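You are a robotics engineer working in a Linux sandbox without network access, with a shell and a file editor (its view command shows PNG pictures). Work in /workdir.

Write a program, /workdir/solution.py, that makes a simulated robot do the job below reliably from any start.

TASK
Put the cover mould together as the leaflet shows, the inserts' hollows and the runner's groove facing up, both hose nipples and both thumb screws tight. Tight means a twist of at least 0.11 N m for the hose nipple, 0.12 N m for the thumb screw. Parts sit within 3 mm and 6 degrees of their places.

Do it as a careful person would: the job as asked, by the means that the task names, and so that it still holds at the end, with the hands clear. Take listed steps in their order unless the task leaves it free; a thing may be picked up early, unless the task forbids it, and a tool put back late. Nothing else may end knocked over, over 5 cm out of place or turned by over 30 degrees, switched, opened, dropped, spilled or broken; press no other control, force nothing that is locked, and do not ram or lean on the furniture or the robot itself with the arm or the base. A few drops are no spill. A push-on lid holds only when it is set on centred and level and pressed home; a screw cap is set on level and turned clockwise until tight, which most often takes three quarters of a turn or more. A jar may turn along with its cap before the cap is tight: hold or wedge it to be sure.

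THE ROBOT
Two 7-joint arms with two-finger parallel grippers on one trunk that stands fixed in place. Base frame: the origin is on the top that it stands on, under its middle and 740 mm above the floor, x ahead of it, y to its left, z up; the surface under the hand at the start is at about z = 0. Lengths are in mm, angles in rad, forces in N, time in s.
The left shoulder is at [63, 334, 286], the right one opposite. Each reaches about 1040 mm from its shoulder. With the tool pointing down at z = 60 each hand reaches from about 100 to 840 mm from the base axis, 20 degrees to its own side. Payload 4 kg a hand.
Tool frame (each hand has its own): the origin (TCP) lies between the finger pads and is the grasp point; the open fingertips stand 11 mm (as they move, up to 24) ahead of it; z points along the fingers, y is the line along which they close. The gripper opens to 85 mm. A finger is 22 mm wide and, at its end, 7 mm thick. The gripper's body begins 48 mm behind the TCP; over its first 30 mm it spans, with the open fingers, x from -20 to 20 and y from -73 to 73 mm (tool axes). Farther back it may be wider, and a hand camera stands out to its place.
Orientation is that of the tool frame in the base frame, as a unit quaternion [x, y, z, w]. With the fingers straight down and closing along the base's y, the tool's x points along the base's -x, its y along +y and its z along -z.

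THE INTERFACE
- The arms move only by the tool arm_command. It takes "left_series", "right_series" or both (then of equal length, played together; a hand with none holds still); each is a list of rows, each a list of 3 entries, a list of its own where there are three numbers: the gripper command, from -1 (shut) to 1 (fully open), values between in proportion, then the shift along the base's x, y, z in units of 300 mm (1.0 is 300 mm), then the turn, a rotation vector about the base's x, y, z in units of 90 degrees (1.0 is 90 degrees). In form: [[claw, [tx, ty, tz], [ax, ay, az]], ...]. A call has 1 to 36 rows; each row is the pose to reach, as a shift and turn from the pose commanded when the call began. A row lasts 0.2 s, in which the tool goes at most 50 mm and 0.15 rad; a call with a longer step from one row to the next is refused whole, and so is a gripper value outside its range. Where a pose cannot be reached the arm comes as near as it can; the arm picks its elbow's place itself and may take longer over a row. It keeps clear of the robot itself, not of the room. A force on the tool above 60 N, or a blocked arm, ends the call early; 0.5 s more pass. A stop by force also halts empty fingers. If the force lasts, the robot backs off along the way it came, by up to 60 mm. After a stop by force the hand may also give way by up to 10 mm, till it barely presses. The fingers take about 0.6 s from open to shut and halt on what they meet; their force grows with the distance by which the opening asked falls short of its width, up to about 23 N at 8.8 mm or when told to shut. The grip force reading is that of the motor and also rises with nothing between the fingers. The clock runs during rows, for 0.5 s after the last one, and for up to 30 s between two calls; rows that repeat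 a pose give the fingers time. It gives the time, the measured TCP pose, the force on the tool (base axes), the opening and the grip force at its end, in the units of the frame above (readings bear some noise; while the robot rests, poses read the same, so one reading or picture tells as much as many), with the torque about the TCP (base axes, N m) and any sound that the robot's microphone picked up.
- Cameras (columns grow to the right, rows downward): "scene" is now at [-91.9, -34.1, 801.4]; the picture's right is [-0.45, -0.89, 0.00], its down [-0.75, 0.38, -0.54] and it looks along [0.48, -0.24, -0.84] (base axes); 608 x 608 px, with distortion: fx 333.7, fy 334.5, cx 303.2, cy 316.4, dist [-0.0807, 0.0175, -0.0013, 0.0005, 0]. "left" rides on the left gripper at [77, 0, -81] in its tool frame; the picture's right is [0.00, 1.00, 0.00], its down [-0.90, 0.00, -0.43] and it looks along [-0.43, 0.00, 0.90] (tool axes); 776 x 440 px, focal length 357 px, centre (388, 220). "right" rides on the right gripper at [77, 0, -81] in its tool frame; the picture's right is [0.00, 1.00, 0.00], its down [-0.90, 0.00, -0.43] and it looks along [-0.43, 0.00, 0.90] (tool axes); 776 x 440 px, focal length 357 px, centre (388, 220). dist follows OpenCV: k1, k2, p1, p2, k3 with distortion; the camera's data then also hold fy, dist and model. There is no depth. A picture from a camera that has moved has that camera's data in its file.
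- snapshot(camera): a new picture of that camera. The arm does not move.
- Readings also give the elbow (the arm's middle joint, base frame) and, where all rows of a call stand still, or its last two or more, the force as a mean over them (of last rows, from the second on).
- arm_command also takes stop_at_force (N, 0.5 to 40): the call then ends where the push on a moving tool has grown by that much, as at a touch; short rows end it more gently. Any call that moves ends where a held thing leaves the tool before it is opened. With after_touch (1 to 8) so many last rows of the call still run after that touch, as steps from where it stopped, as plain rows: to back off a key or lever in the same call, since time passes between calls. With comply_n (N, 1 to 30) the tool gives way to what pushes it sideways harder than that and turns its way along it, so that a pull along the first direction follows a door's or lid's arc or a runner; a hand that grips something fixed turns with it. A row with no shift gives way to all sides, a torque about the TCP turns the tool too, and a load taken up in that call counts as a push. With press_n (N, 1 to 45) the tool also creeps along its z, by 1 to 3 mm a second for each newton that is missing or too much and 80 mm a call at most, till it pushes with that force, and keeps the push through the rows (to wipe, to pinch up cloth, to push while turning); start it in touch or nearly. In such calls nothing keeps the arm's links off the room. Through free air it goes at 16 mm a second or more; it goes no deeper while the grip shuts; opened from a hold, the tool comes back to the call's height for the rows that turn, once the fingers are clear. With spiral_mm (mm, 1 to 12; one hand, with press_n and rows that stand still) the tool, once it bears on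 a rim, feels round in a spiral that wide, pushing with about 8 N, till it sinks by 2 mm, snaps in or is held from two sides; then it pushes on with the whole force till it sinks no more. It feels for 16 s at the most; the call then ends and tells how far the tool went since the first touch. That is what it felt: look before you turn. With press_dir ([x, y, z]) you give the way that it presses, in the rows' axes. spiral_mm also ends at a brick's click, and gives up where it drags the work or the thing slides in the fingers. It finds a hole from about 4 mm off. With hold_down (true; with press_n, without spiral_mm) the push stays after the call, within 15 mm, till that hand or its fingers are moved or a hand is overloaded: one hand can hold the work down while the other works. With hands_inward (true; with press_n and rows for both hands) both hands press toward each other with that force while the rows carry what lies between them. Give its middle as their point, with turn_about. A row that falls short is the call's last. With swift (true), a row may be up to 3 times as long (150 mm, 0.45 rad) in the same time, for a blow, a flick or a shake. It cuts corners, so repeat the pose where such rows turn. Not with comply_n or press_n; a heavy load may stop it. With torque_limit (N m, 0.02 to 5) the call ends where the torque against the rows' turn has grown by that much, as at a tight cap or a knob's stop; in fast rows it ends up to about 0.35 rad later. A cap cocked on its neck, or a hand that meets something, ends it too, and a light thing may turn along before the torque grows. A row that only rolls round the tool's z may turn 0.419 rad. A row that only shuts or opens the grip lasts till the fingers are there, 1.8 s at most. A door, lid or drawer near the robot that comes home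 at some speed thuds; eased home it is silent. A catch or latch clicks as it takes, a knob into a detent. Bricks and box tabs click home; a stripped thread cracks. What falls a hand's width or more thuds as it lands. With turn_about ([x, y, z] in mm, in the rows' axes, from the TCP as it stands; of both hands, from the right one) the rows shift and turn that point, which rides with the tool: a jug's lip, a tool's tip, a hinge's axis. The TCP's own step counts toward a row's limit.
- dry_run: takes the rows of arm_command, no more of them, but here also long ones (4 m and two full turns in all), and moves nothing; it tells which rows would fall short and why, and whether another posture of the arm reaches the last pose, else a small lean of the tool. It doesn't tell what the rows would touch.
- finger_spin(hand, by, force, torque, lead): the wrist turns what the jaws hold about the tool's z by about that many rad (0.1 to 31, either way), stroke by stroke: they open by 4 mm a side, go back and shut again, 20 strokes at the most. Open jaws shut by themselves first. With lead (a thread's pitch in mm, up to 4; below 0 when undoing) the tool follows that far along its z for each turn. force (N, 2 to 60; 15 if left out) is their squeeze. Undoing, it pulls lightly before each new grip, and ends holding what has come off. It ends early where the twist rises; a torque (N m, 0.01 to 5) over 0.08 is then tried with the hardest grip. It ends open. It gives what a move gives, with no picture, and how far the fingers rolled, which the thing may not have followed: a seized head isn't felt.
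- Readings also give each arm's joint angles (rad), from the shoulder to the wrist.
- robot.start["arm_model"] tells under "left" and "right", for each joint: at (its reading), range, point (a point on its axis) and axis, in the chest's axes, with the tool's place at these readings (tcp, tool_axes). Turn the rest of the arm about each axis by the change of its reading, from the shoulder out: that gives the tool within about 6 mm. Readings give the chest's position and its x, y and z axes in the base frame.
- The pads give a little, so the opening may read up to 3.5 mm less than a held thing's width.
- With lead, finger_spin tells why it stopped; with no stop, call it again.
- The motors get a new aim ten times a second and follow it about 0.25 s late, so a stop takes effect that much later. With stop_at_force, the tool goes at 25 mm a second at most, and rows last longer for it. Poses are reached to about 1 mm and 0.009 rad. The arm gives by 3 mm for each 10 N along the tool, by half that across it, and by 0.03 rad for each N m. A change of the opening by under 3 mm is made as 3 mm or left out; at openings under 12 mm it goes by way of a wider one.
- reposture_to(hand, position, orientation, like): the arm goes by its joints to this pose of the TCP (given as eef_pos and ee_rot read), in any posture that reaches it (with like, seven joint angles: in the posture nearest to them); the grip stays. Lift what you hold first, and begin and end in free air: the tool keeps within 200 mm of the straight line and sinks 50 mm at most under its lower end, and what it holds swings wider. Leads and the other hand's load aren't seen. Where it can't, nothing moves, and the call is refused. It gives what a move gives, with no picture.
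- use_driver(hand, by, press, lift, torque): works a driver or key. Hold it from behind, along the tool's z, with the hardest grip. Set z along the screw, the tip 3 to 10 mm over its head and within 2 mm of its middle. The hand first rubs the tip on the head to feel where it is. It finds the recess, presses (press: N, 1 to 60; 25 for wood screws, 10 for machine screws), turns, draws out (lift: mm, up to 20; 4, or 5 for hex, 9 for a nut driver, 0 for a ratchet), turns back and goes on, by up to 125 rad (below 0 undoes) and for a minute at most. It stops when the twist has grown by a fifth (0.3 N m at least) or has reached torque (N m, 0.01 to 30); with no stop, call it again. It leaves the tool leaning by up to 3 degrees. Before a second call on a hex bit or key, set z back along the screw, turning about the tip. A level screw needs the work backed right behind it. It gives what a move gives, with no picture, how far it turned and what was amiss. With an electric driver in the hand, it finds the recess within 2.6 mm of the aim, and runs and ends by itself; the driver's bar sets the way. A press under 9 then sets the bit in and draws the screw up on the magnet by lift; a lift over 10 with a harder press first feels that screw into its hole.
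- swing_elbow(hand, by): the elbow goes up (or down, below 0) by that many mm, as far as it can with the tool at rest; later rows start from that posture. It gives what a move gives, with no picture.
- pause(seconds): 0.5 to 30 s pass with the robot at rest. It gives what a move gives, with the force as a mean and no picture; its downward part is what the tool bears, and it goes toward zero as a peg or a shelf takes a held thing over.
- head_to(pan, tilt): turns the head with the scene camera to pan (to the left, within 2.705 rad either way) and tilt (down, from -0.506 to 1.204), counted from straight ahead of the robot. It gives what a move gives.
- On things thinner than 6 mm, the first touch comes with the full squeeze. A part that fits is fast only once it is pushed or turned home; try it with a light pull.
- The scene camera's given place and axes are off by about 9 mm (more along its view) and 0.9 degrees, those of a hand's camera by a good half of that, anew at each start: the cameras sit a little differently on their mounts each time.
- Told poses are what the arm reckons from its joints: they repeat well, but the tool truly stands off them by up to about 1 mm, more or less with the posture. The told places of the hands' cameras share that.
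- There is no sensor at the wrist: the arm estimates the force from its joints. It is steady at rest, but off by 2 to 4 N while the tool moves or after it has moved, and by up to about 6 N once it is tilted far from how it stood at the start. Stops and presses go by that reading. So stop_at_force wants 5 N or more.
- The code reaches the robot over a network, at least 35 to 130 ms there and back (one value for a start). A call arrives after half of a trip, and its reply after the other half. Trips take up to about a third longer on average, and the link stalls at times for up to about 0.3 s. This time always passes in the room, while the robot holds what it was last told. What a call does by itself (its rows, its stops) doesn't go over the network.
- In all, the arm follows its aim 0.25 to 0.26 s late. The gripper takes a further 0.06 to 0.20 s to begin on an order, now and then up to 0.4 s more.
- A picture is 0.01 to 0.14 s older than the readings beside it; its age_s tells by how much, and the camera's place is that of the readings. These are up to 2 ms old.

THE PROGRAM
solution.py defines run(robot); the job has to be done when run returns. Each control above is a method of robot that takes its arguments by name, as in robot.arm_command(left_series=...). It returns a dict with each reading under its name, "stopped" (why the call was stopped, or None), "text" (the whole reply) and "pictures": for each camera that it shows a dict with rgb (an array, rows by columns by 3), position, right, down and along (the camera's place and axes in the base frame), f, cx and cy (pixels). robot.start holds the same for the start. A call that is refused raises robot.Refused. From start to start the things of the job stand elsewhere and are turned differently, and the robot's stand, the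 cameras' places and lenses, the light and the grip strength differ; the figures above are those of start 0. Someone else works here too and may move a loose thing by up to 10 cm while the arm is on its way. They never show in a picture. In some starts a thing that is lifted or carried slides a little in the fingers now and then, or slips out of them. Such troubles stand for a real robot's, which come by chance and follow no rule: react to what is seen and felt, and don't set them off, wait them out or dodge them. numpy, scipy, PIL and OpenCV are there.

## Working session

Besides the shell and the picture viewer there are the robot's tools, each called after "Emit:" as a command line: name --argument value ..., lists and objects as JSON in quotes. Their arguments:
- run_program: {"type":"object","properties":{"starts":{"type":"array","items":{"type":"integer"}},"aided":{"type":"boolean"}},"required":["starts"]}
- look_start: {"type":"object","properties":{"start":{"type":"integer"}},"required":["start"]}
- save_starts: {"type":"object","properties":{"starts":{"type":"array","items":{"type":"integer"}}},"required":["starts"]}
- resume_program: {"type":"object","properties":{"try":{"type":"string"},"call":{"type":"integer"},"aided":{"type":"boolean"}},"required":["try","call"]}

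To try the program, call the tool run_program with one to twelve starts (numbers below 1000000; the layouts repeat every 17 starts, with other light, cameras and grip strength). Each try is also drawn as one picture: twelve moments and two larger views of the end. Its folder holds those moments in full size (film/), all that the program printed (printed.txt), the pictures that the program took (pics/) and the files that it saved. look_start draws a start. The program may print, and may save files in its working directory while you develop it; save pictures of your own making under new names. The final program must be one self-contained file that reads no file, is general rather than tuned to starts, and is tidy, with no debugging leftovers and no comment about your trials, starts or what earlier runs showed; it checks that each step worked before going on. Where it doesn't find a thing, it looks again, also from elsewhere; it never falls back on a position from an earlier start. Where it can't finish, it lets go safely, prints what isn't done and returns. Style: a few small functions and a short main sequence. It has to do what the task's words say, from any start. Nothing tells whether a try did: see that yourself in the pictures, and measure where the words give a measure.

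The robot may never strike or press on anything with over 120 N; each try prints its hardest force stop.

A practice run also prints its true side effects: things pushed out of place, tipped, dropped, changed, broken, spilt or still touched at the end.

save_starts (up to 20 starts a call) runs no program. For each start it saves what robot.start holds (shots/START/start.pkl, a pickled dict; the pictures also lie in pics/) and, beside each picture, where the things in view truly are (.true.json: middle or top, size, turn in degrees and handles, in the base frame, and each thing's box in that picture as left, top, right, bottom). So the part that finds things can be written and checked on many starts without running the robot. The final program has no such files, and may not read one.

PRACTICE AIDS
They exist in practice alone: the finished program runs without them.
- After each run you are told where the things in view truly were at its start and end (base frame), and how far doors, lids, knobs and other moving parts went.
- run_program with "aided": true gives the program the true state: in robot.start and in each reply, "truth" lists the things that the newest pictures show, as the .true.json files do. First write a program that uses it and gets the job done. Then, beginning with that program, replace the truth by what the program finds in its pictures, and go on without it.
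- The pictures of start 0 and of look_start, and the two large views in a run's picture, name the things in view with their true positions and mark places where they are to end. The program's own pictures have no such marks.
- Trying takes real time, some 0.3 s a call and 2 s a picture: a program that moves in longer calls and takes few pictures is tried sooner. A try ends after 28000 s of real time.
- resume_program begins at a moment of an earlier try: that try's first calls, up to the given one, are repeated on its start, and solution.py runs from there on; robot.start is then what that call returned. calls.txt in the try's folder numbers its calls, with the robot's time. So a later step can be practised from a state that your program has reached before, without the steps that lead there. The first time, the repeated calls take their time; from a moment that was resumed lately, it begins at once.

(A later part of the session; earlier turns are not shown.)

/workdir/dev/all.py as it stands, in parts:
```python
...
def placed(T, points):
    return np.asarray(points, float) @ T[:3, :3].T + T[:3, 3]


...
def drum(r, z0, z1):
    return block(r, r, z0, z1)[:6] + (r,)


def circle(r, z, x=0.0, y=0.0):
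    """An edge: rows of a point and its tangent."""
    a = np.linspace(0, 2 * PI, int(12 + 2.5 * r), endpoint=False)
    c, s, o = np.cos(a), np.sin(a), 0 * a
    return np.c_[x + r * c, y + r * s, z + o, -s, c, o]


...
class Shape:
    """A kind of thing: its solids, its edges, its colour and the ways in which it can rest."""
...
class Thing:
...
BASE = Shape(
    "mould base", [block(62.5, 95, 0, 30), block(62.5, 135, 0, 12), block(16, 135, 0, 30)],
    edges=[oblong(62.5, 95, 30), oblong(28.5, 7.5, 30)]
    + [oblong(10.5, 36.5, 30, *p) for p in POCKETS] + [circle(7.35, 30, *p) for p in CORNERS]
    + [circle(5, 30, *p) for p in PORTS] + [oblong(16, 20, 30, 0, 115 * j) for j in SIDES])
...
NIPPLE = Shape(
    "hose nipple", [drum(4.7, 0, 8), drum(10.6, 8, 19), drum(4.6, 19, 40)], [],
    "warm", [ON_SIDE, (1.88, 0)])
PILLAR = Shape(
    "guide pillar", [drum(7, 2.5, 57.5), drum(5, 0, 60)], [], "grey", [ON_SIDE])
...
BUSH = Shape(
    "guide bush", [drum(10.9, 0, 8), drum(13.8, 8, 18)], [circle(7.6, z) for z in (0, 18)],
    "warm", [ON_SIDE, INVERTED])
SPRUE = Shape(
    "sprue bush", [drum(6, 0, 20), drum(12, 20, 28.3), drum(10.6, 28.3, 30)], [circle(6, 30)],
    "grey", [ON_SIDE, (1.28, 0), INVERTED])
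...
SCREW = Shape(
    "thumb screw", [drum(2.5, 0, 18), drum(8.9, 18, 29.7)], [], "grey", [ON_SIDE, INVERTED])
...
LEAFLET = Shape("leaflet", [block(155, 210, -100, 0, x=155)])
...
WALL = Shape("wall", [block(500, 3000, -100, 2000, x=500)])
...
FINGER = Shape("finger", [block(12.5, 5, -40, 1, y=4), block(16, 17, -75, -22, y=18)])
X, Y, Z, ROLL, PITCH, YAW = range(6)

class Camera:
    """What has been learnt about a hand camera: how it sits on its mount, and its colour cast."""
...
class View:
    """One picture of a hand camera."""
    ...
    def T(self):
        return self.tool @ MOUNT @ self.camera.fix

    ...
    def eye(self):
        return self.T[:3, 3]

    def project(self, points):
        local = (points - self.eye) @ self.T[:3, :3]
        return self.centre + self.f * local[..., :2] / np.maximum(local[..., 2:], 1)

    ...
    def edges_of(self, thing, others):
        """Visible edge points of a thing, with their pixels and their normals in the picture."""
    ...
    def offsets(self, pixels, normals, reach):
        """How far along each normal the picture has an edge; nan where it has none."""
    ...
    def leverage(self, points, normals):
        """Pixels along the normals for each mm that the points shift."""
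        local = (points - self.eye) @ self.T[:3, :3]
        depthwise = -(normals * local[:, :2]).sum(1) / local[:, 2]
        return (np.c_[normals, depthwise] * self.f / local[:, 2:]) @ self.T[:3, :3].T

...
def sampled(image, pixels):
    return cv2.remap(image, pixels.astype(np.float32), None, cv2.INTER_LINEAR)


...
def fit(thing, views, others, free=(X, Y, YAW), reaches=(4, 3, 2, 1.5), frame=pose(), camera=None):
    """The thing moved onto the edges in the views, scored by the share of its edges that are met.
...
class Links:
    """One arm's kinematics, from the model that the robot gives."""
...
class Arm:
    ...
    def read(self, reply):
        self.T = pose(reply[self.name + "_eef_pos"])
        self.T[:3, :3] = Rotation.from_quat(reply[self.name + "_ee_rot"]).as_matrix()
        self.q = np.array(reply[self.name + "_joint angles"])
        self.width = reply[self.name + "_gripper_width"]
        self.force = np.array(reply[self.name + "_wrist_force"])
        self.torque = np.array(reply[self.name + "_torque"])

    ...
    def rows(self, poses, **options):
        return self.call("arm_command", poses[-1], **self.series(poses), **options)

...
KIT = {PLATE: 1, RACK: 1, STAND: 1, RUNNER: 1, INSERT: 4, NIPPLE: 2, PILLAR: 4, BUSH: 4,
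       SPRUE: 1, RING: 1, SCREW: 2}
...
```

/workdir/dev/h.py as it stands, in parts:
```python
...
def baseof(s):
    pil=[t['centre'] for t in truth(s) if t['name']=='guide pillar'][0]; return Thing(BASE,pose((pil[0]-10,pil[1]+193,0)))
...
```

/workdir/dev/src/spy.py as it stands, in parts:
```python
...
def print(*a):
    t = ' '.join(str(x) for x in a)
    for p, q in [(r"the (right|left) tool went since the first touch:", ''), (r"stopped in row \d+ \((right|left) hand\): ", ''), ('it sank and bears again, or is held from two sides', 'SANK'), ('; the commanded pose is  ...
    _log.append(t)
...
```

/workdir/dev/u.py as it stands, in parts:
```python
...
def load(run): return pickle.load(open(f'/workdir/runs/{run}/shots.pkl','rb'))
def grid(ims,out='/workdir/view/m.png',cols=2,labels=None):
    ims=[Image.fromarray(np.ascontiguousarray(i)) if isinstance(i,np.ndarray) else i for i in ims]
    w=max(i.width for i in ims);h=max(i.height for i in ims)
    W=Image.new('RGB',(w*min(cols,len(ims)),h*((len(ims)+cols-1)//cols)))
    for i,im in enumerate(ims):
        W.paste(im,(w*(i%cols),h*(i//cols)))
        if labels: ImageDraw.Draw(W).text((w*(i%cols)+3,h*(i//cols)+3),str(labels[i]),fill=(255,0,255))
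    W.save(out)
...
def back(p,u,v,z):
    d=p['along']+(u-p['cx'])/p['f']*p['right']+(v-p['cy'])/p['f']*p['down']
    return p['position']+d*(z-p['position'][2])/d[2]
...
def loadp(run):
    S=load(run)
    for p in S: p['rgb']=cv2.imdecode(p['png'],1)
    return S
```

```bash
cd /workdir/dev && cat >> h.py <<'E'
SH={s.name:s for s in [*KIT,BASE,WALL,LEAFLET]}
def states(run,who=None):
    """(view, state) for each picture of a replayed run"""
    st=pickle.load(open(f'/workdir/runs/{run}/states.pkl','rb')); greys={'left':[],'right':[]}
    for p in load(run):
        s=st.get(p['n'])
        if s and (not who or s['who'] in who or p['n'] in who or len(greys[p['hand']])<4):
            c=Camera(); c.greys=greys[p['hand']]; c.fix=s['fix']; p['rgb']=cv2.imdecode(p['png'],1); v=View(p,p['tp'],p['w'],c); v.n=p['n']; v.truth=p.get('truth') or []; v.w=p['w']; del p['rgb']
            if not who or s['who'] in who or p['n'] in who: yield v,types.SimpleNamespace(who=s['who'],**{k:[Thing(SH[n],T) for n,T in s[k] if n in SH] for k in('mould','loose','held','bounds')})
E
cat > prof.py <<'E'
from h import *
SHP=[NIPPLE,SCREW,BUSH,SPRUE,PILLAR]
rs=np.arange(1,16,.1); acc={s:np.zeros((2,int((s.height+4)/.2),len(rs))) for s in SHP}; sc={s:[] for s in SHP}
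for run in ('011_start20','011_start21','011_start10'):
  for v,s in states(run):
    if v.n<22: continue
    K=s.mould+s.loose
    for t in s.loose+[t for t in s.mould if t.shape is not SCREW]+[Thing(h.shape,v.tool@h.T) for h in s.held if v.n<400]:
      if t.shape in SHP and t.upright and norm(t.middle-v.eye)<230:
        o=[k for k in K if k is not t]
        if t.shape is NIPPLE and t in s.mould: t.T[2,3]=23
        g=fit(t,[v],o,(X,Y))
        if g.score<.35 or g.evidence<15: continue
        sc[t.shape].append(g.score)
        e=placed(inv(g.T),v.eye); a=np.arctan2(e[1],e[0])+np.linspace(-1.7,1.7,24); A=acc[t.shape]; zs=np.arange(A.shape[1])*.2-2
        Zs,Rs,As=np.meshgrid(zs,rs,a,indexing='ij'); P=placed(g.T,np.stack([Rs*np.cos(As),Rs*np.sin(As),Zs],-1)); u=v.project(P); d=np.gradient(u,axis=2); d/=norm(d,axis=-1,keepdims=True)
        f=sampled(v.slant,u.reshape(len(zs),-1,2)).reshape(u.shape); w=np.hypot(e[0],e[1])/norm(e)**2
        A[0]+=w*(-(f[...,0]*(d[...,0]**2-d[...,1]**2)+f[...,1]*2*d[...,0]*d[...,1])).clip(0).__pow__(3).mean(2); A[1]+=w
ims=[]
for s in SHP:
    print(s.name,len(sc[s]),np.percentile(sc[s],[10,50,90]))
    A=acc[s]; im=cv2.applyColorMap((A[0]/A[1]*300).clip(0,255).astype('u1'),cv2.COLORMAP_INFERNO)[...,::-1]; im=cv2.resize(im,None,fx=2,fy=4,interpolation=cv2.INTER_NEAREST)
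    for r,z in {(round(np.hypot(*p[:2]),2),p[2]) for p in s.edges}: cv2.circle(im,(int((r-1)*20+1),int((z+2)*20+2)),3,(0,255,255),-1)
    ims.append(im[::-1][:880])
grid(ims,cols=5)
E
OMP_NUM_THREADS=1 python3 prof.py
```

```text
hose nipple 123 [0.52 0.58 0.67]
thumb screw 71 [0.66 0.78 0.89]
guide bush 291 [0.74 0.88 0.96]
sprue bush 88 [0.72 0.94 0.97]
guide pillar 281 [0.54 0.9  0.95]
```

View /workdir/view/m.png

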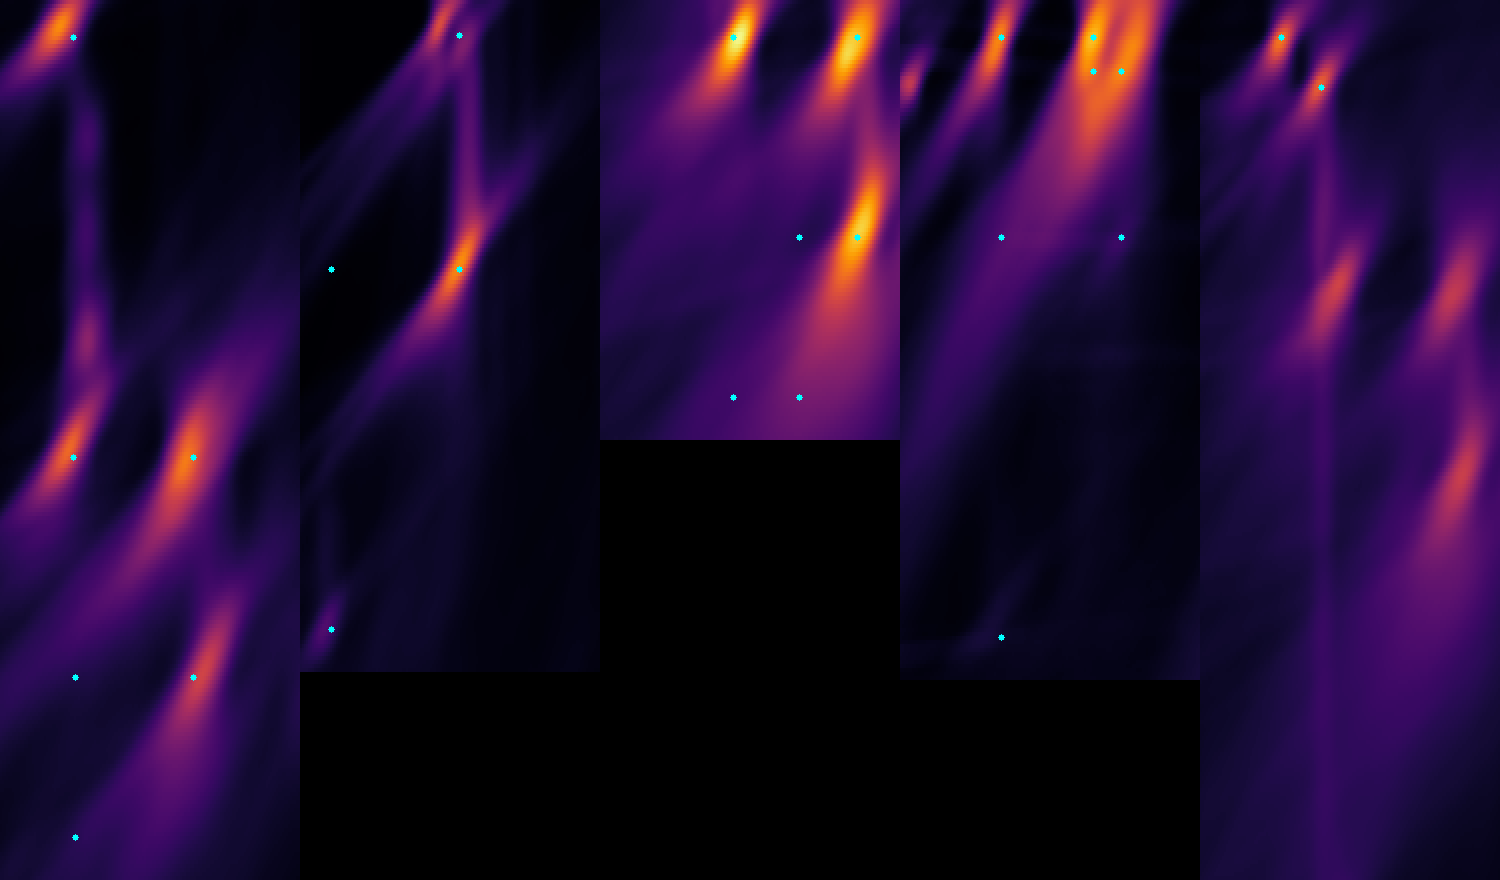

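```bash
cd /workdir/dev && cat > prof2.py <<'E'
from h import *
from collections import defaultdict
M={NIPPLE:([(4,0,8),(10.6,7.8,18.2),(5,22,36),(3.6,18,40)],[(4,0),(10.6,7.8),(10.3,18.2),(4.2,18.2),(3.6,40)]),
 SCREW:([(2.5,0,15),(5,14.5,18),(9,18,29),(7.9,29,30)],[(2.5,0),(9,18),(9,29),(7.9,30)]),
 BUSH:([(10.9,0,8),(13.9,8,17),(13.3,17,18)],[(10.9,0),(7.6,0),(13.9,8),(13.9,17),(13.3,18),(7.6,18)]),
 SPRUE:([(6,0,20),(12,20,28.3),(10.6,28.3,30)],[(6,0),(12,20),(12,28.3),(6,30),(10.6,30)]),
 PILLAR:([(7,2.5,57.5),(5,0,60)],[(5,0),(7,2.5),(7,57.5),(5,60)])}
obs=defaultdict(list)
for run in ('011_start20','011_start21','011_start10','011_start22'):
  for v,s in states(run):
    if v.n<22: continue
    K=s.mould+s.loose; del v.slant,v.colours
    for t in s.loose+[t for t in s.mould if t.shape is NIPPLE]+[Thing(h.shape,v.tool@h.T) for h in s.held if v.n<400]:
      if t.shape in M and t.T[2,2]>.999 and norm(t.middle-v.eye)<190:
        if t in s.mould: t.T[2,3]=23
        obs[t.shape].append((v,t.T,[k for k in K if k is not t and norm(k.middle-t.middle)<150]))
for sh,(dr,cs) in M.items():
  cs=np.array(cs,float); dr=np.array(dr,float)
  for it in range(3):
    shape=Shape('x',[drum(*d) for d in dr],edges=[circle(*c) for c in cs]); n=2*len(cs)+len(dr); H=np.eye(n)*20; g=np.zeros(n); H[2*len(cs)-1,2*len(cs)-1]=1e9; sc=[]; hit=np.zeros((len(cs)+len(dr),2))
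    for v,T,o in obs[sh]:
        t=fit(Thing(shape,T),[v],o,(X,Y))
        if t.score<.4 or t.evidence<15: continue
        sc.append(t.score); P,u,nn=v.edges_of(t,o); off=v.offsets(u,nn,2); pull=v.leverage(P,nn)@t.T[:3,:3]; l=placed(inv(t.T),P); r=np.hypot(l[:,0],l[:,1]); pr=(pull[:,:2]*l[:,:2]).sum(1)/r
        J=np.zeros((len(P),n)); d=np.hypot(r[:,None]-cs[:,0],l[:,2:]-cs[:,1]); w=np.nan_to_num(1/(1+(off/1)**2)**2); off=np.nan_to_num(off)
        for i in range(len(P)):
            k=d[i].argmin()
            if d[i,k]<1e-3: J[i,2*k:2*k+2]=pr[i],pull[i,2]
            else: k=abs(dr[:,0]-r[i]).argmin(); J[i,2*len(cs)+k]=pr[i]; k+=len(cs)
            hit[k]+=(1,w[i]>.3)
        B=pull[:,:2]; W=np.diag(w); W=W-W@B@inv(B.T@W@B+.01*np.eye(2))@B.T@W; H+=J.T@W@J; g+=J.T@W@off
    x=np.linalg.solve(H,g); cs+=x[:2*len(cs)].reshape(-1,2); dr[:,0]+=x[2*len(cs):]
    print(sh.name,len(sc),np.percentile(sc,[10,50,90]),cs.round(2).tolist(),dr[:,0])
  print('   hits',hit[:,0].astype(int),hit[:,1]/(hit[:,0]+1))
E
OMP_NUM_THREADS=1 python3 prof2.py
```

```text
hose nipple 53 [0.53 0.6  0.68] [[4.15, -0.08], [10.76, 7.64], [10.37, 18.07], [4.27, 18.11], [3.77, 40.0]] [ 3.96 10.62  5.15  3.63]
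hose nipple 54 [0.53 0.65 0.71] [[4.28, -0.12], [10.88, 7.37], [10.39, 18.03], [4.33, 18.23], [3.93, 40.0]] [ 3.93 10.62  5.22  3.67]
hose nipple 54 [0.78 0.86 0.93] [[4.33, -0.14], [10.98, 7.16], [10.39, 18.03], [4.38, 18.57], [4.07, 40.0]] [ 3.91 10.63  5.24  3.7 ]
   hits [  33 1051    0  564 1118    2  616  832  210] [0.38 0.87 0.   0.92 0.91 0.33 0.55 0.97 0.64]
thumb screw 43 [0.78 0.87 0.93] [[2.38, -0.05], [9.05, 17.87], [9.08, 28.95], [8.03, 30.0]] [2.44 5.   9.13 8.02]
thumb screw 43 [0.8  0.89 0.94] [[2.33, -0.14], [9.05, 17.78], [9.11, 28.89], [8.07, 30.0]] [2.4  5.   9.2  8.05]
thumb screw 43 [0.81 0.9  0.95] [[2.3, -0.22], [9.04, 17.7], [9.12, 28.85], [8.09, 30.0]] [2.38 5.   9.22 8.06]
   hits [ 183  627 1294 1271  102    0  473  154] [0.88 0.96 0.88 0.83 0.81 0.   0.97 0.85]
guide bush 27 [0.57 0.71 0.78] [[10.74, 0.22], [7.6, 0.0], [13.89, 8.13], [13.9, 17.36], [13.55, 18.01], [7.69, 18.0]] [10.93 13.81 13.54]
guide bush 27 [0.77 0.83 0.92] [[10.74, 0.22], [7.6, 0.0], [13.9, 8.23], [13.91, 17.53], [13.62, 18.06], [7.73, 18.0]] [10.93 13.74 13.68]
guide bush 27 [0.79 0.83 0.91] [[10.74, 0.22], [7.6, 0.0], [13.91, 8.27], [13.91, 17.6], [13.65, 18.06], [7.75, 18.0]] [10.92 13.69 13.75]
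   hits [   0    0  568 1054 1125  818    4  219  108] [0.   0.   0.83 0.88 0.84 0.8  0.8  0.7  0.87]
sprue bush 4 [0.74 0.77 0.88] [[5.92, -0.01], [11.97, 19.83], [12.03, 28.29], [5.89, 29.95], [10.56, 30.0]] [ 6.06 11.95 10.54]
sprue bush 4 [0.77 0.83 0.89] [[5.79, -0.06], [11.95, 19.75], [12.04, 28.3], [5.86, 29.95], [10.56, 30.0]] [ 6.08 11.93 10.5 ]
sprue bush 4 [0.8  0.84 0.91] [[5.7, -0.1], [11.93, 19.72], [12.05, 28.31], [5.86, 29.95], [10.55, 30.0]] [ 6.09 11.92 10.49]
   hits [ 24  82 119  78 134  42  24  22] [0.4  0.86 0.96 0.87 0.82 0.77 0.8  0.61]
guide pillar 51 [0.66 0.87 0.95] [[5.08, -0.07], [7.03, 2.24], [6.99, 57.73], [5.04, 60.0]] [6.98 4.96]
guide pillar 51 [0.7  0.88 0.95] [[5.23, -0.18], [7.05, 2.0], [7.0, 57.82], [5.05, 60.0]] [6.97 4.94]
guide pillar 51 [0.68 0.89 0.95] [[5.41, -0.31], [7.07, 1.76], [7.01, 57.85], [5.05, 60.0]] [6.97 4.94]
   hits [  36  272 1280 1224 1190  102] [0.27 0.63 0.9  0.92 0.82 0.88]
```

```bash
cd /workdir/dev && python3 - <<'E'
s=open('prof2.py').read()
a=s.index('M={'); b=s.index('obs=')
s=s[:a]+'''M={NIPPLE:([(4,0,7),(10.9,7,17.6),(5.2,22,37),(4.2,18,40)],[(4,0),(11,7),(10.4,18),(4.3,18),(4.15,40)]),
 BUSH:([(10.9,0,8),(13.8,8,18)],[(10.9,0),(7.6,0),(13.8,8),(13.8,18),(7.6,18)])}
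'''+s[b:].replace('range(3)','range(6)').replace('np.eye(n)*20','np.eye(n)*5')
open('prof3.py','w').write(s)
E
OMP_NUM_THREADS=1 python3 prof3.py
```

```text
hose nipple 56 [0.75 0.84 0.94] [[4.13, 0.08], [11.06, 7.22], [10.31, 18.56], [4.41, 18.61], [4.1, 40.0]] [ 4.   10.92  5.23  4.12]
hose nipple 56 [0.86 0.93 0.96] [[4.21, 0.25], [11.11, 7.34], [10.28, 18.81], [4.45, 18.73], [4.1, 40.0]] [ 4.   10.97  5.25  4.04]
hose nipple 56 [0.86 0.94 0.97] [[4.26, 0.36], [11.14, 7.42], [10.28, 18.87], [4.46, 18.76], [4.1, 40.0]] [ 4.   11.02  5.25  3.99]
hose nipple 56 [0.86 0.95 0.97] [[4.3, 0.46], [11.16, 7.46], [10.28, 18.88], [4.46, 18.77], [4.1, 40.0]] [ 4.   11.08  5.25  3.96]
hose nipple 56 [0.84 0.95 0.98] [[4.34, 0.52], [11.18, 7.48], [10.28, 18.89], [4.46, 18.78], [4.1, 40.0]] [ 4.   11.12  5.25  3.96]
hose nipple 56 [0.84 0.95 0.98] [[4.38, 0.57], [11.18, 7.49], [10.28, 18.89], [4.47, 18.78], [4.1, 40.0]] [ 4.   11.16  5.25  3.95]
   hits [  11 1023 1570  578 1191    0  609  848  110] [0.92 0.93 0.91 0.96 0.95 0.   0.82 0.96 0.78]
guide bush 27 [0.73 0.82 0.91] [[10.74, 0.02], [7.6, 0.0], [13.79, 8.16], [13.8, 18.04], [7.6, 18.0]] [10.93 13.75]
guide bush 27 [0.73 0.83 0.92] [[10.53, -0.02], [7.6, 0.0], [13.78, 8.27], [13.8, 18.07], [7.59, 18.0]] [10.93 13.72]
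guide bush 27 [0.79 0.9  0.97] [[10.53, -0.02], [7.6, 0.0], [13.77, 8.35], [13.81, 18.1], [7.58, 18.0]] [10.92 13.7 ]
guide bush 27 [0.75 0.89 0.97] [[10.53, -0.02], [7.6, 0.0], [13.77, 8.41], [13.81, 18.11], [7.57, 18.0]] [10.91 13.69]
guide bush 27 [0.75 0.88 0.96] [[10.53, -0.02], [7.6, 0.0], [13.78, 8.48], [13.82, 18.13], [7.55, 18.0]] [10.89 13.69]
guide bush 27 [0.76 0.88 0.96] [[10.53, -0.02], [7.6, 0.0], [13.79, 8.53], [13.83, 18.14], [7.54, 18.0]] [10.87 13.69]
   hits [   6    0  568 1113  791    4  255] [0.   0.   0.86 0.9  0.87 0.8  0.75]
```

```bash
cd /workdir/dev && cat > q1.py <<'E'
from h import *
import glob
from collections import defaultdict
D=defaultdict(list)
for f in glob.glob('/workdir/shots/*/pics/*.true.json'):
    s=int(f.split('/')[3]); B=baseof(s).T[:3,3]
    for t in json.load(open(f))['things']:
        if t['name'] not in SH: D[t['name']].append((tuple((np.array(t.get('centre',t.get('top')))-B).round(-1).astype(int).tolist()),tuple(t['size']),t['yaw']))
for r in ('011_start20','011_start21','011_start10','011_start22','009_start23','009_start24','009_start25'):
    B=baseof(int(r.split('start')[1])).T[:3,3]
    for p in load(r)[:25]:
        for t in p['truth'] or []:
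            if t['name'] not in SH: D[t['name']].append((tuple((np.array(t.get('centre',t.get('top')))-B).round(-1).astype(int).tolist()),tuple(t['size']),t['yaw']))
for k,v in D.items(): print(k,len(v),list(set(v))[:2])
C=pickle.load(open('/workdir/runs/011_start21/calls.pkl','rb')); st=pickle.load(open('/workdir/shots/21/start.pkl','rb')); L=Links(st['arm_model']['left'],st['chest position'])
print(st['left_eef_pos'])
for n,c,k,r in C:
    if 'left_series' in k or k.get('hand')=='left': print(n,c[:5],np.round(r['left_eef_pos']),end='; ')
E
OMP_NUM_THREADS=1 python3 q1.py | cut -c1-1500
```

```text
Traceback (most recent call last):
  File "/workdir/dev/q1.py", line 13, in <module>
    if t['name'] not in SH: D[t['name']].append((tuple((np.array(t.get('centre',t.get('top')))-B).round(-1).astype(int).tolist()),tuple(t['size']),t['yaw']))
                                                                                                                                        ~^^^^^^^^
KeyError: 'size'
```

```bash
cd /workdir/dev && sed -i "s/tuple(t\['size'\]),t\['yaw'\]/tuple(t.get('size',())),t.get('yaw')/" q1.py && OMP_NUM_THREADS=1 python3 q1.py | cut -c1-1800
```

```text
purple plug 29 [((-30, 1070, 10), (12.0, 12.0, 48.0), -90.0), ((-30, 1040, 10), (12.0, 12.0, 48.0), -90.0)]
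red plug 7 [((-30, 1100, 10), (12.0, 12.0, 48.0), -90.0)]
yellow plug 11 [((-30, 430, 10), (12.0, 12.0, 48.0), -90.0), ((-30, 470, 10), (12.0, 12.0, 48.0), -90.0)]
white plug 3 [((-30, 500, 10), (12.0, 12.0, 48.0), -90.0)]
yellow lead 7 [((80, 450, 0), (), None)]
blue plug 1 [((-30, 1010, 10), (12.0, 12.0, 48.0), -90.0)]
white lead 3 [((80, 520, 0), (), None)]
[375.7, -25.2, 260.9]
2 arm_c [292. 297. 422.]; 4 arm_c [130. 589. 344.]; 5 arm_c [106. 596. 340.]; 94 arm_c [106. 596. 340.]; 95 repos [489. 508. 471.]; 96 repos [542.  75. 714.]; 97 repos [ 522. -223.  499.]; 98 repos [ 291. -416.  235.]; 99 arm_c [ 293. -416.  234.]; 101 arm_c [ 250. -410.  173.]; 103 arm_c [ 250. -530.  100.]; 105 arm_c [ 326. -461.   81.]; 107 arm_c [ 250. -516.   81.]; 109 arm_c [ 250. -516.   81.]; 110 repos [ 252. -239.  122.]; 111 repos [253. -68. 254.]; 112 repos [  34. -138.  130.]; 113 repos [  12. -237.  130.]; 114 repos [  57. -220.   96.]; 115 arm_c [  59. -224.   93.]; 117 arm_c [  59. -225.   45.]; 118 arm_c [  58. -225.   45.]; 119 arm_c [  60. -225.   93.]; 120 arm_c [  60. -224.   93.]; 121 repos [480.  18. 253.]; 122 repos [ 346. -310.   82.]; 123 repos [ 364. -301.   70.]; 124 arm_c [ 364. -300.   70.]; 125 arm_c [ 365. -300.   45.]; 126 arm_c [ 365. -300.   45.]; 127 arm_c [ 365. -300.   93.]; 128 arm_c [ 409. -262.  129.]; 130 arm_c [ 369. -298.  142.]; 132 arm_c [ 372. -301.  142.]; 134 arm_c [367. 591. 291.]; 135 arm_c [106. 596. 340.]; 
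```

```bash
cd /workdir/dev && python3 - <<'E'
from u import *
ims=[]
for r in ('011_start21','011_start20'):
    P=loadp(r); ims.append(P[0]['rgb'])
for s in (21,20):
    ims.append(np.array(Image.open(f'/workdir/shots/{s}/pics/000_scene.png'))[:450])
grid(ims)
E
tail -3 ../runs/011_start21/printed.txt; ls ../runs/011_start21/film
```

```text
NOT DONE thumb screw; robot time 1722.8 calls 564 pictures 147 cpu 340
00_0s.png
01_46s.png
02_95s.png
03_160s.png
04_232s.png
05_333s.png
06_515s.png
07_762s.png
08_1052s.png
09_1237s.png
10_1459s.png
11_1723s.png
```

View /workdir/view/m.png

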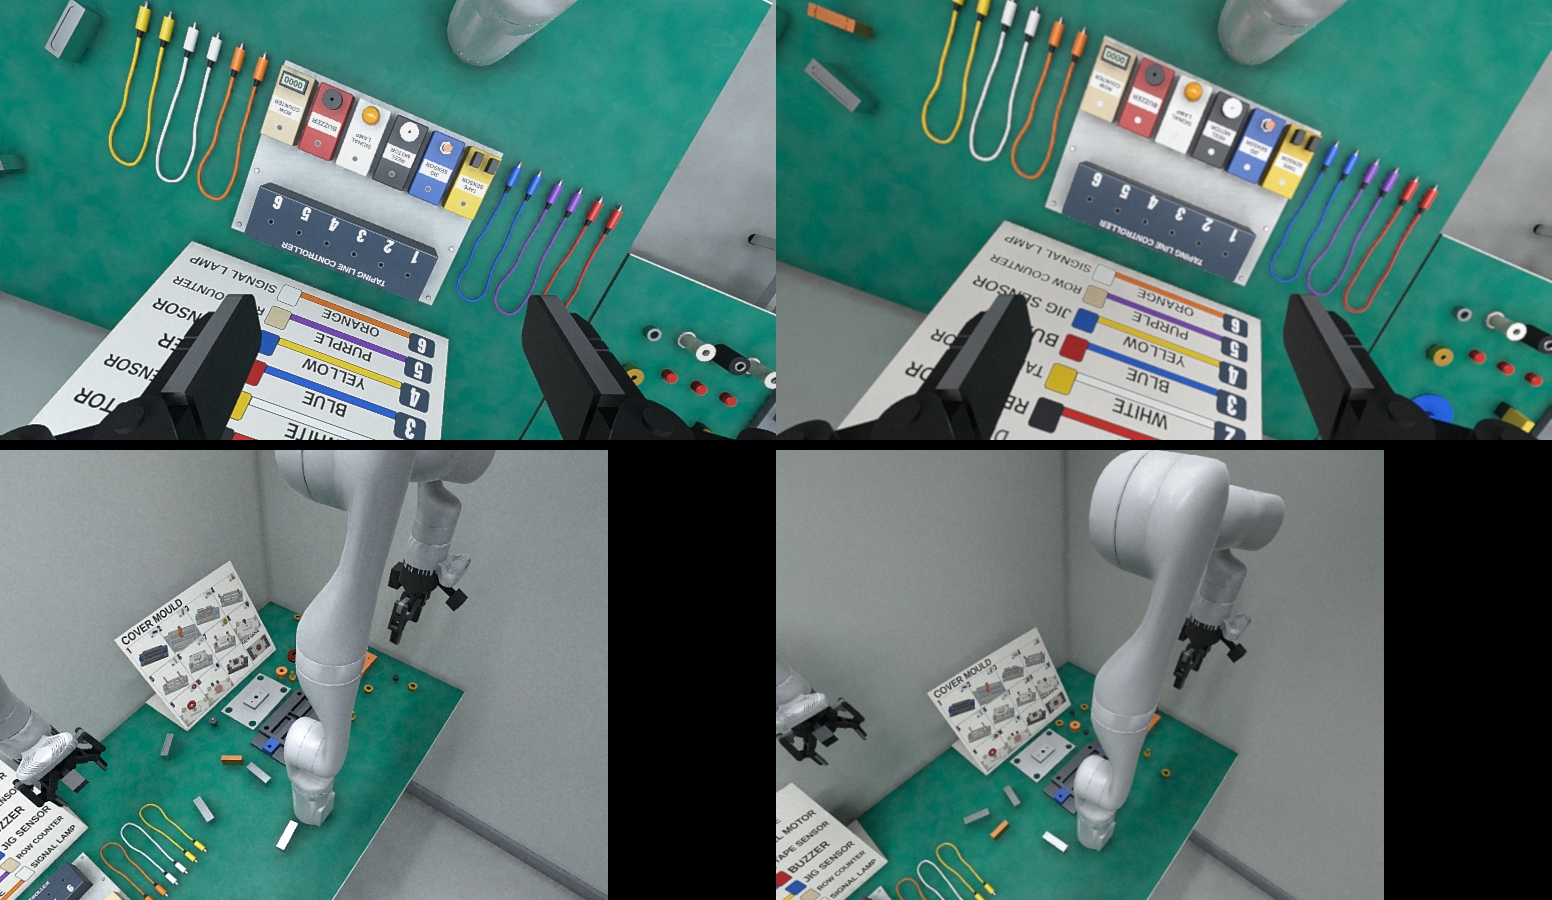

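```bash
cd /workdir/dev && cat > q2.py <<'E'
from u import *
import glob,os,sys
P=load('011_start21')[0]
print([back(P,u,v,z).round() for u,v,z in [(192,242,0),(437,310,0),(110,150,0),(285,62,0),(232,228,0)]])
for f in sorted(glob.glob('/workdir/runs/*/calls.pkl')):
    if len(sys.argv)>1 and f.split('/')[3]<sys.argv[1]: continue
    C=pickle.load(open(f,'rb')); n=0; out=[]; shut=False
    for c in C:
        if len(c)<4: break
        i,name,k,r=c; h='left' if 'left_series' in k or k.get('hand')=='left' else 'right'
        if name=='arm_command':
            s=k[h+'_series'][-1][0]==-1
            if s and not shut: n+=1; t0=r['t']; p0=np.array(r[h+'_eef_pos']); w=r[h+'_gripper_width']; i0=i
            shut=s
        if 'left the' in (r['stopped'] or '') or 'leav' in (r['stopped'] or ''): out.append((i,i-i0,w,round(r['t']-t0,1),(np.array(r[h+'_eef_pos'])-p0).round().tolist(),r[h+'_gripper_width']))
    print(f.split('/')[3],n,out)
E
python3 q2.py; cd ../runs; grep -c "left the\|leaves" */log.txt */printed.txt | grep -v ':0'; grep -h "left the" 011_start10/log.txt | head -2
```

```text
[array([495.,  58.,   0.]), array([456., 447.,   0.]), array([407., -87.,   0.]), array([201., 107.,   0.]), array([451., 108.,   0.])]
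011_start10 17 [(138, 2, 20.0, 4.3, [106.0, -27.0, 49.0], 0.0), (151, 2, 20.0, 3.4, [53.0, -22.0, 48.0], 0.0), (328, 2, 43.9, 3.1, [-146.0, -32.0, 91.0], 0.0)]
011_start20 24 [(534, 1, 17.5, 1.0, [-0.0, -0.0, 48.0], 0.0)]
011_start21 30 []
011_start22 32 []
008_start10/log.txt:4
011_start10/log.txt:6
011_start20/log.txt:2
007_start0/printed.txt:2
   #138 arm_command {} 3.2s ['the held thing left the tool']
TROUBLE the held thing left the tool [170.9 116.5 93.4] 0.0 # 138
```

```bash
cd /workdir/runs; for r in 009_*; do echo $r $(grep -c '^==' $r/log.txt) $(grep -c 'left the' $r/log.txt) $(grep -c 'no longer' $r/log.txt); done; grep -h -B1 SLID 011*/log.txt | grep hand | cut -c1-190; awk '/== top plate/{f=1} f' 011_start10/log.txt | grep -v '^   ?' | cut -c1-200 | head -12
```

```text
009_start10 36 0 0
009_start17 0 0 0
009_start18 39 0 1
009_start19 35 0 0
009_start20 0 0 0
009_start21 0 0 0
009_start22 0 0 0
009_start23 0 0 0
009_start24 39 0 0
009_start25 0 0 0
  hand (([-0.04, 0.14, 0 , 0 , 0 , -0.06]), 0.59) (([-0.2 , 0.08, -0.41, 0 , -0.67, 0 ]), 0.92) 20.0 [(([-0.31, -0.6 , 0.2 ]), 0)]
  hand (([0.06, 0.07, 0 , 0 , 0 , 0 ]), 0.46) (([-2.38, 0.02, 4.01, 0 , 6.39, 0 ]), 0.76) 21.6 []
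  hand (([-0.28, -0.08, 0 , 0 , 0 , -0.48]), 0.62) (([ 0.7 , -0.06, -0.86, 0 , 0.92, 0 ]), 0.86) 14.0 [(([-0.21, 0.2 , -0.15]), 0)]
  hand (([-0.97, -0.04, 0 , 0 , 0 , 0.73]), 0.63) (([-2.06, -0.11, 0.94, 0 , -3.05, 0 ]), 0.93) 18.0 []
  hand (([-0.58, -0.09, 0 , 0 , 0 , 3.87]), 0.61) (([-1.71, -0.13, 1.13, 0 , -2.46, 0 ]), 0.84) 18.0 []
  hand (([-0.96, -0.1 , 0 , 0 , 0 , -2.13]), 0.63) (([-1.87, -0.03, 0.75, 0 , -2.71, 0 ]), 0.92) 18.0 [(([-0.94, 0.82, -0.79]), 1)]
  hand (([-0.4 , 0.01, 0 , 0 , 0 , -0.08]), 0.72) (([ 0.04, -0.1 , -0.49, 0 , 0.52, 0 ]), 0.96) 44.1 [(([ 0.31, -1.46, -0.2 ]), 0)]
  hand (([ 0.22, 0.17, 0 , 0 , 0 , 0 ]), 0.32) (([-1.04, -0.22, 3.03, 0 , 6.32, 0 ]), 0.58) 17.7 []
  hand (([-0.08, 0.34, 0 , 0 , 0 , -0.01]), 0.49) (([ -2.49, 0.44, -2.22, 0 , -33.88, 0 ]), 0.7) 18.0 []
  hand (([ 0.05, 0.57, 0 , 0 , 0 , -0.01]), 0.5) (([-1.38, 0.42, 2.97, 0 , 4.03, 0 ]), 0.71) 18.0 []
  hand (([-0.14, -0.49, 0 , 0 , 0 , 0.04]), 0.53) (([ 0.05, -0.4 , -0.82, 0 , -0.46, 0 ]), 0.74) 19.9 [(([ 0.57, -0.17, -0.4 ]), 0)]
  hand (([-0.49, -0.28, 0 , 0 , 0 , 0 ]), 0.3) (([ 4.4 , -0.46, -2.55, 0 , 13.34, 0 ]), 0.57) 21.7 [(([-9.81, -0.83, 28.6 ]), 0)]
  hand (([ 0.57, -1.12, 0 , 0 , 0 , -0.68]), 0.34) (([ -0.16, 1.87, 10.34, 0 , -33.29, 0 ]), 0.65) 9.7 []
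  hand (([-0.1 , -0.56, 0 , 0 , 0 , 0 ]), 0.46) (([ -1.47, -0.46, -0.65, 0 , -11.36, 0 ]), 0.67) 18.1 []
  hand (([ 0.53, 0 , 0 , 0 , 0 , -3.01]), 0.59) (([-1.78, 0.19, 3.5 , 0 , -0.65, 0 ]), 0.92) 18.1 []
== top plate right [451.42 17.15 10. ] 1.0 lean 0.00 w 44 # 322
  pre [ 0.18 0.17 0 0 0 -0.06] 0.97
   #328 arm_command {} 1.9s ['the held thing left the tool']
MISS [ 7.81 4.52 -1.3 0 -0.01 0 ] [ 0.86 0.46 -0.06 1.94 0.05 0.73 0.61]
TROUBLE the held thing left the tool [306.4 -14.5 121.3] 0.0 # 328
  survey for top plate [([366.0, -18.0, 41.0], 17)]
  survey for top plate [([366.0, -18.0, 41.0], 17)]
  survey for top plate [([366.0, -18.0, 41.0], 17)]
TROUBLE no top plate is to be seen [488.8 174.2 233.5] 32.8 # 409
NOT DONE top plate
robot time 1137.3 calls 409 pictures 109 cpu 183
```

```bash
cd /workdir/dev && cat > cc.py <<'E'
# cc.py run a b : calls in brief
import pickle,sys,numpy as np
np.set_printoptions(precision=1,suppress=True,linewidth=200)
last={}
for n,c,k,r in pickle.load(open(f'/workdir/runs/{sys.argv[1]}/calls.pkl','rb')):
    h='left' if 'left_series' in k or k.get('hand')=='left' else 'right'; p=np.array(r[h+'_eef_pos']); rows=k.get(h+'_series')
    if int(sys.argv[2])<=n<=int(sys.argv[3]):
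        d=np.array(rows[-1][1])*300 if rows else 0
        print(n,h[0],c[:3],len(rows or []),[a[:6] for a in k if a in('press_n','spiral_mm','stop_at_force')],'t%.1f'%(r['t']-last['t']),'d',d,'at',p,'err',p-last[h+'_eef_pos']-d if rows else '','F',np.array(r[h+'_wrist_force']),r[h+'_gripper_width'],(r['stopped'] or '')[:40])
    last=r
E
python3 cc.py 011_start22 180 188; python3 cc.py 011_start22 206 212;  python3 cc.py 011_start22 277 281; grep -A1 MISS ../runs/011*/log.txt | cut -c9-170 | head -24; python3 cc.py 011_start20 347 359
```

```text
181 r arm 13 [] t3.9 d [203.4 -34.1 -74.2] at [ 507.5 -273.5   81.1] err [0.1 0.4 0.4] F [0.5 0.2 0.7] 35.5 
183 r arm 6 ['stop_a'] t2.9 d [  0.3   1.4 -48. ] at [ 508.1 -272.4   33.4] err [ 0.3 -0.3  0.3] F [ 1.2 -1.   3.7] 35.5 
184 r arm 1 [] t1.2 d [0. 0. 0.] at [ 508.1 -272.4   33.4] err [0. 0. 0.] F [ 1.5 -1.2  4. ] 21.7 
185 r arm 3 [] t1.2 d [ 0.  0. 48.] at [ 507.9 -272.    81.5] err [-0.2  0.4  0.1] F [ 0.1  0.7 -1.5] 21.7 
186 r arm 12 [] t3.1 d [-208.2   30.8    2. ] at [ 311.9 -237.9   88.9] err [12.2  3.3  5.4] F [20.7 -1.1  7.7] 21.7 
187 r arm 14 [] t3.6 d [-152.3  217.4  -30.5] at [147.5 -24.2  52.8] err [-12.1  -3.7  -5.6] F [ 0.8 -0.8  2. ] 21.7 
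188 r arm 7 [] t2.1 d [12.1  3.7  5.6] at [159.9 -20.8  58.5] err [ 0.3 -0.3  0.1] F [-0.7 -1.3  1. ] 21.7 
206 r arm 6 ['stop_a'] t3.0 d [  0.4   0.6 -48. ] at [159.5 -21.2  32.9] err [-0.2 -0.2 -0.5] F [ 1.3 -0.7  1.8] 35.5 
207 r arm 1 [] t1.2 d [0. 0. 0.] at [159.6 -21.1  33. ] err [0.1 0.1 0.1] F [ 1.3 -0.8  2.1] 22.0 
208 r arm 3 [] t1.2 d [ 0.  0. 48.] at [159.5 -21.1  81.8] err [-0.1  0.   0.8] F [ 0.5 -0.3 -1. ] 22.0 
209 r arm 14 [] t3.5 d [ 140.1 -220.5    1.7] at [ 302.1 -232.9   84.8] err [2.5 8.7 1.3] F [-2.3 22.3  5.7] 21.7 
211 r arm 9 [] t2.7 d [ -3.9 -10.3  -3.6] at [ 297.6 -246.3   84.9] err [-0.6 -3.1  3.7] F [-0.2  9.3 15. ] 9.7 
277 l arm 6 ['stop_a'] t3.0 d [  0.5   0.1 -48.2] at [307.8 107.4  27.6] err [-0.6  0.1 -0.4] F [0.1 1.9 1.7] 35.1 
278 l arm 1 [] t1.2 d [0. 0. 0.] at [307.9 107.4  27.7] err [0.1 0.  0.1] F [0.1 1.9 1.7] 21.7 
279 l arm 3 [] t1.2 d [ 0.  0. 48.] at [308.1 107.6  76.2] err [0.2 0.2 0.5] F [ 0.9  1.6 -0.5] 21.7 
280 l arm 27 [] t6.0 d [  -8.4 -331.6    5.4] at [ 312.5 -217.6   80.9] err [12.8  6.4 -0.7] F [14.4 13.2  2.4] 21.7 
281 l arm 14 [] t3.5 d [-38.1 158.4 152.9] at [261.1 -65.9 234. ] err [-13.3  -6.7   0.2] F [-0.1 -0.3  0.3] 21.7 
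011_start10/log.txt:MISS [-146.63 86.61 -1. 0.04 0.06 1.92] [ 1.29 0.61 -0.08 1.78 0.12 0.73 -1.09]
011_start10/log.txt-TROUBLE the held thing left the tool [170.9 116.5 93.4] 0.0 # 138

011_start10/log.txt:MISS [-109.33 74.36 -2. 0 -0.01 1.48] [ 1.25 0.61 0.02 1.78 -0.02 0.74 -1.31]
011_start10/log.txt-TROUBLE the held thing left the tool [208.2 101.9 91.7] 0.0 # 151

011_start10/log.txt:MISS [ 7.81 4.52 -1.3 0 -0.01 0 ] [ 0.86 0.46 -0.06 1.94 0.05 0.73 0.61]
011_start10/log.txt-TROUBLE the held thing left the tool [306.4 -14.5 121.3] 0.0 # 328

011_start20/log.txt:MISS [-0.12 -0.04 -0.03 0 0 0 ] [-0.6 0.12 0.25 2.35 -0.1 0.88 -0.13]
011_start20/log.txt-TROUBLE the held thing left the tool [ 201.1 -455.4 154.8] 0.0 # 534

011_start20/log.txt:MISS [-0.83 -0.06 9.26 0 0 -0.01] [ 0.45 1. -0.51 1.77 -0.33 0.86 2.33]
011_start20/log.txt-TROUBLE TOUCH [186.3 51.3 35.5] 32.0 # 568

011_start22/log.txt:MISS [12.15 3.53 5.5 0 -0.04 0 ] [-0.01 0.35 -0.45 2.4 0.41 0.41 0.78]
011_start22/log.txt-TROUBLE the right hand fell short [ 311.9 -237.9 88.9] 21.7 # 186
011_start22/log.txt:MISS [-12.15 -3.73 -5.6 0.01 0.04 0 ] [ 1.03 0.53 -0.3 2.25 0.28 0.4 -0.24]
011_start22/log.txt-TROUBLE the right hand fell short [147.5 -24.2 52.8] 21.7 # 187

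011_start22/log.txt:MISS [12.75 6.6 -0.22 0.01 -0.01 0.03] [ 0.72 0.88 -0.2 2.09 0.7 -0.75 0.01]
011_start22/log.txt-TROUBLE the left hand fell short [ 312.5 -217.6 80.9] 21.7 # 280

011_start22/log.txt:MISS [-13.28 -6.71 0.17 -0.02 0.02 -0.02] [ 0.48 0.2 -0.64 2.06 0.11 0.48 0.02]
347 r arm 5 [] t1.9 d [  0.3   0.3 -18. ] at [ 202.9 -490.   117.8] err [0.5 0.5 0.1] F [1.9 2.2 0.2] 18.0 
348 r arm 16 ['press_'] t3.7 d [0. 0. 0.] at [ 202.9 -490.7  105.3] err [  0.   -0.7 -12.5] F [-1.9  2.5  8. ] 18.0 
349 r arm 8 ['press_', 'spiral'] t7.2 d [0. 0. 0.] at [ 203.  -488.4  104.6] err [ 0.1  2.3 -0.7] F [-0.8  0.9 -0.7] 18.0 stopped in row 8 (right hand): it sank a
350 r arm 7 ['press_', 'spiral'] t10.9 d [0. 0. 0.] at [ 201.6 -488.6  104.4] err [-1.4 -0.2 -0.2] F [1.  1.3 0.8] 17.5 stopped in row 7 (right hand): it sank a
351 r arm 7 [] t2.0 d [ 1.3 -2.  31.3] at [ 203.1 -490.2  135.6] err [ 0.2  0.4 -0.1] F [ 2.5  3.2 -1.9] 18.0 
353 r arm 7 [] t2.4 d [ 0.2  0.9 -0.1] at [ 203.1 -490.3  135.4] err [-0.2 -1.  -0.1] F [ 1.6  1.8 -1.4] 18.0 
355 r arm 5 [] t1.9 d [  0.    0.2 -18. ] at [ 203.2 -489.3  117.3] err [ 0.1  0.8 -0.1] F [0.2 3.3 0. ] 17.5 
356 r arm 16 ['press_'] t3.7 d [0. 0. 0.] at [ 203.1 -489.7  104.2] err [ -0.1  -0.4 -13.1] F [-0.7  0.1  8.6] 17.5 
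357 r arm 7 ['press_', 'spiral'] t7.0 d [0. 0. 0.] at [ 201.7 -492.7  103.8] err [-1.4 -3.  -0.4] F [-0.2  1.7  0. ] 17.5 stopped in row 7 (right hand): it sank a
358 r arm 7 ['press_', 'spiral'] t6.1 d [0. 0. 0.] at [ 204.6 -491.6  103.7] err [ 2.9  1.1 -0.1] F [ 0.7  2.3 -0.7] 17.5 stopped in row 7 (right hand): it sank a
359 r arm 7 [] t2.0 d [-1.4  2.  31.9] at [ 203.4 -489.6  134.6] err [ 0.2 -0.  -1. ] F [ 0.3  1.6 -3.5] 18.0 
```

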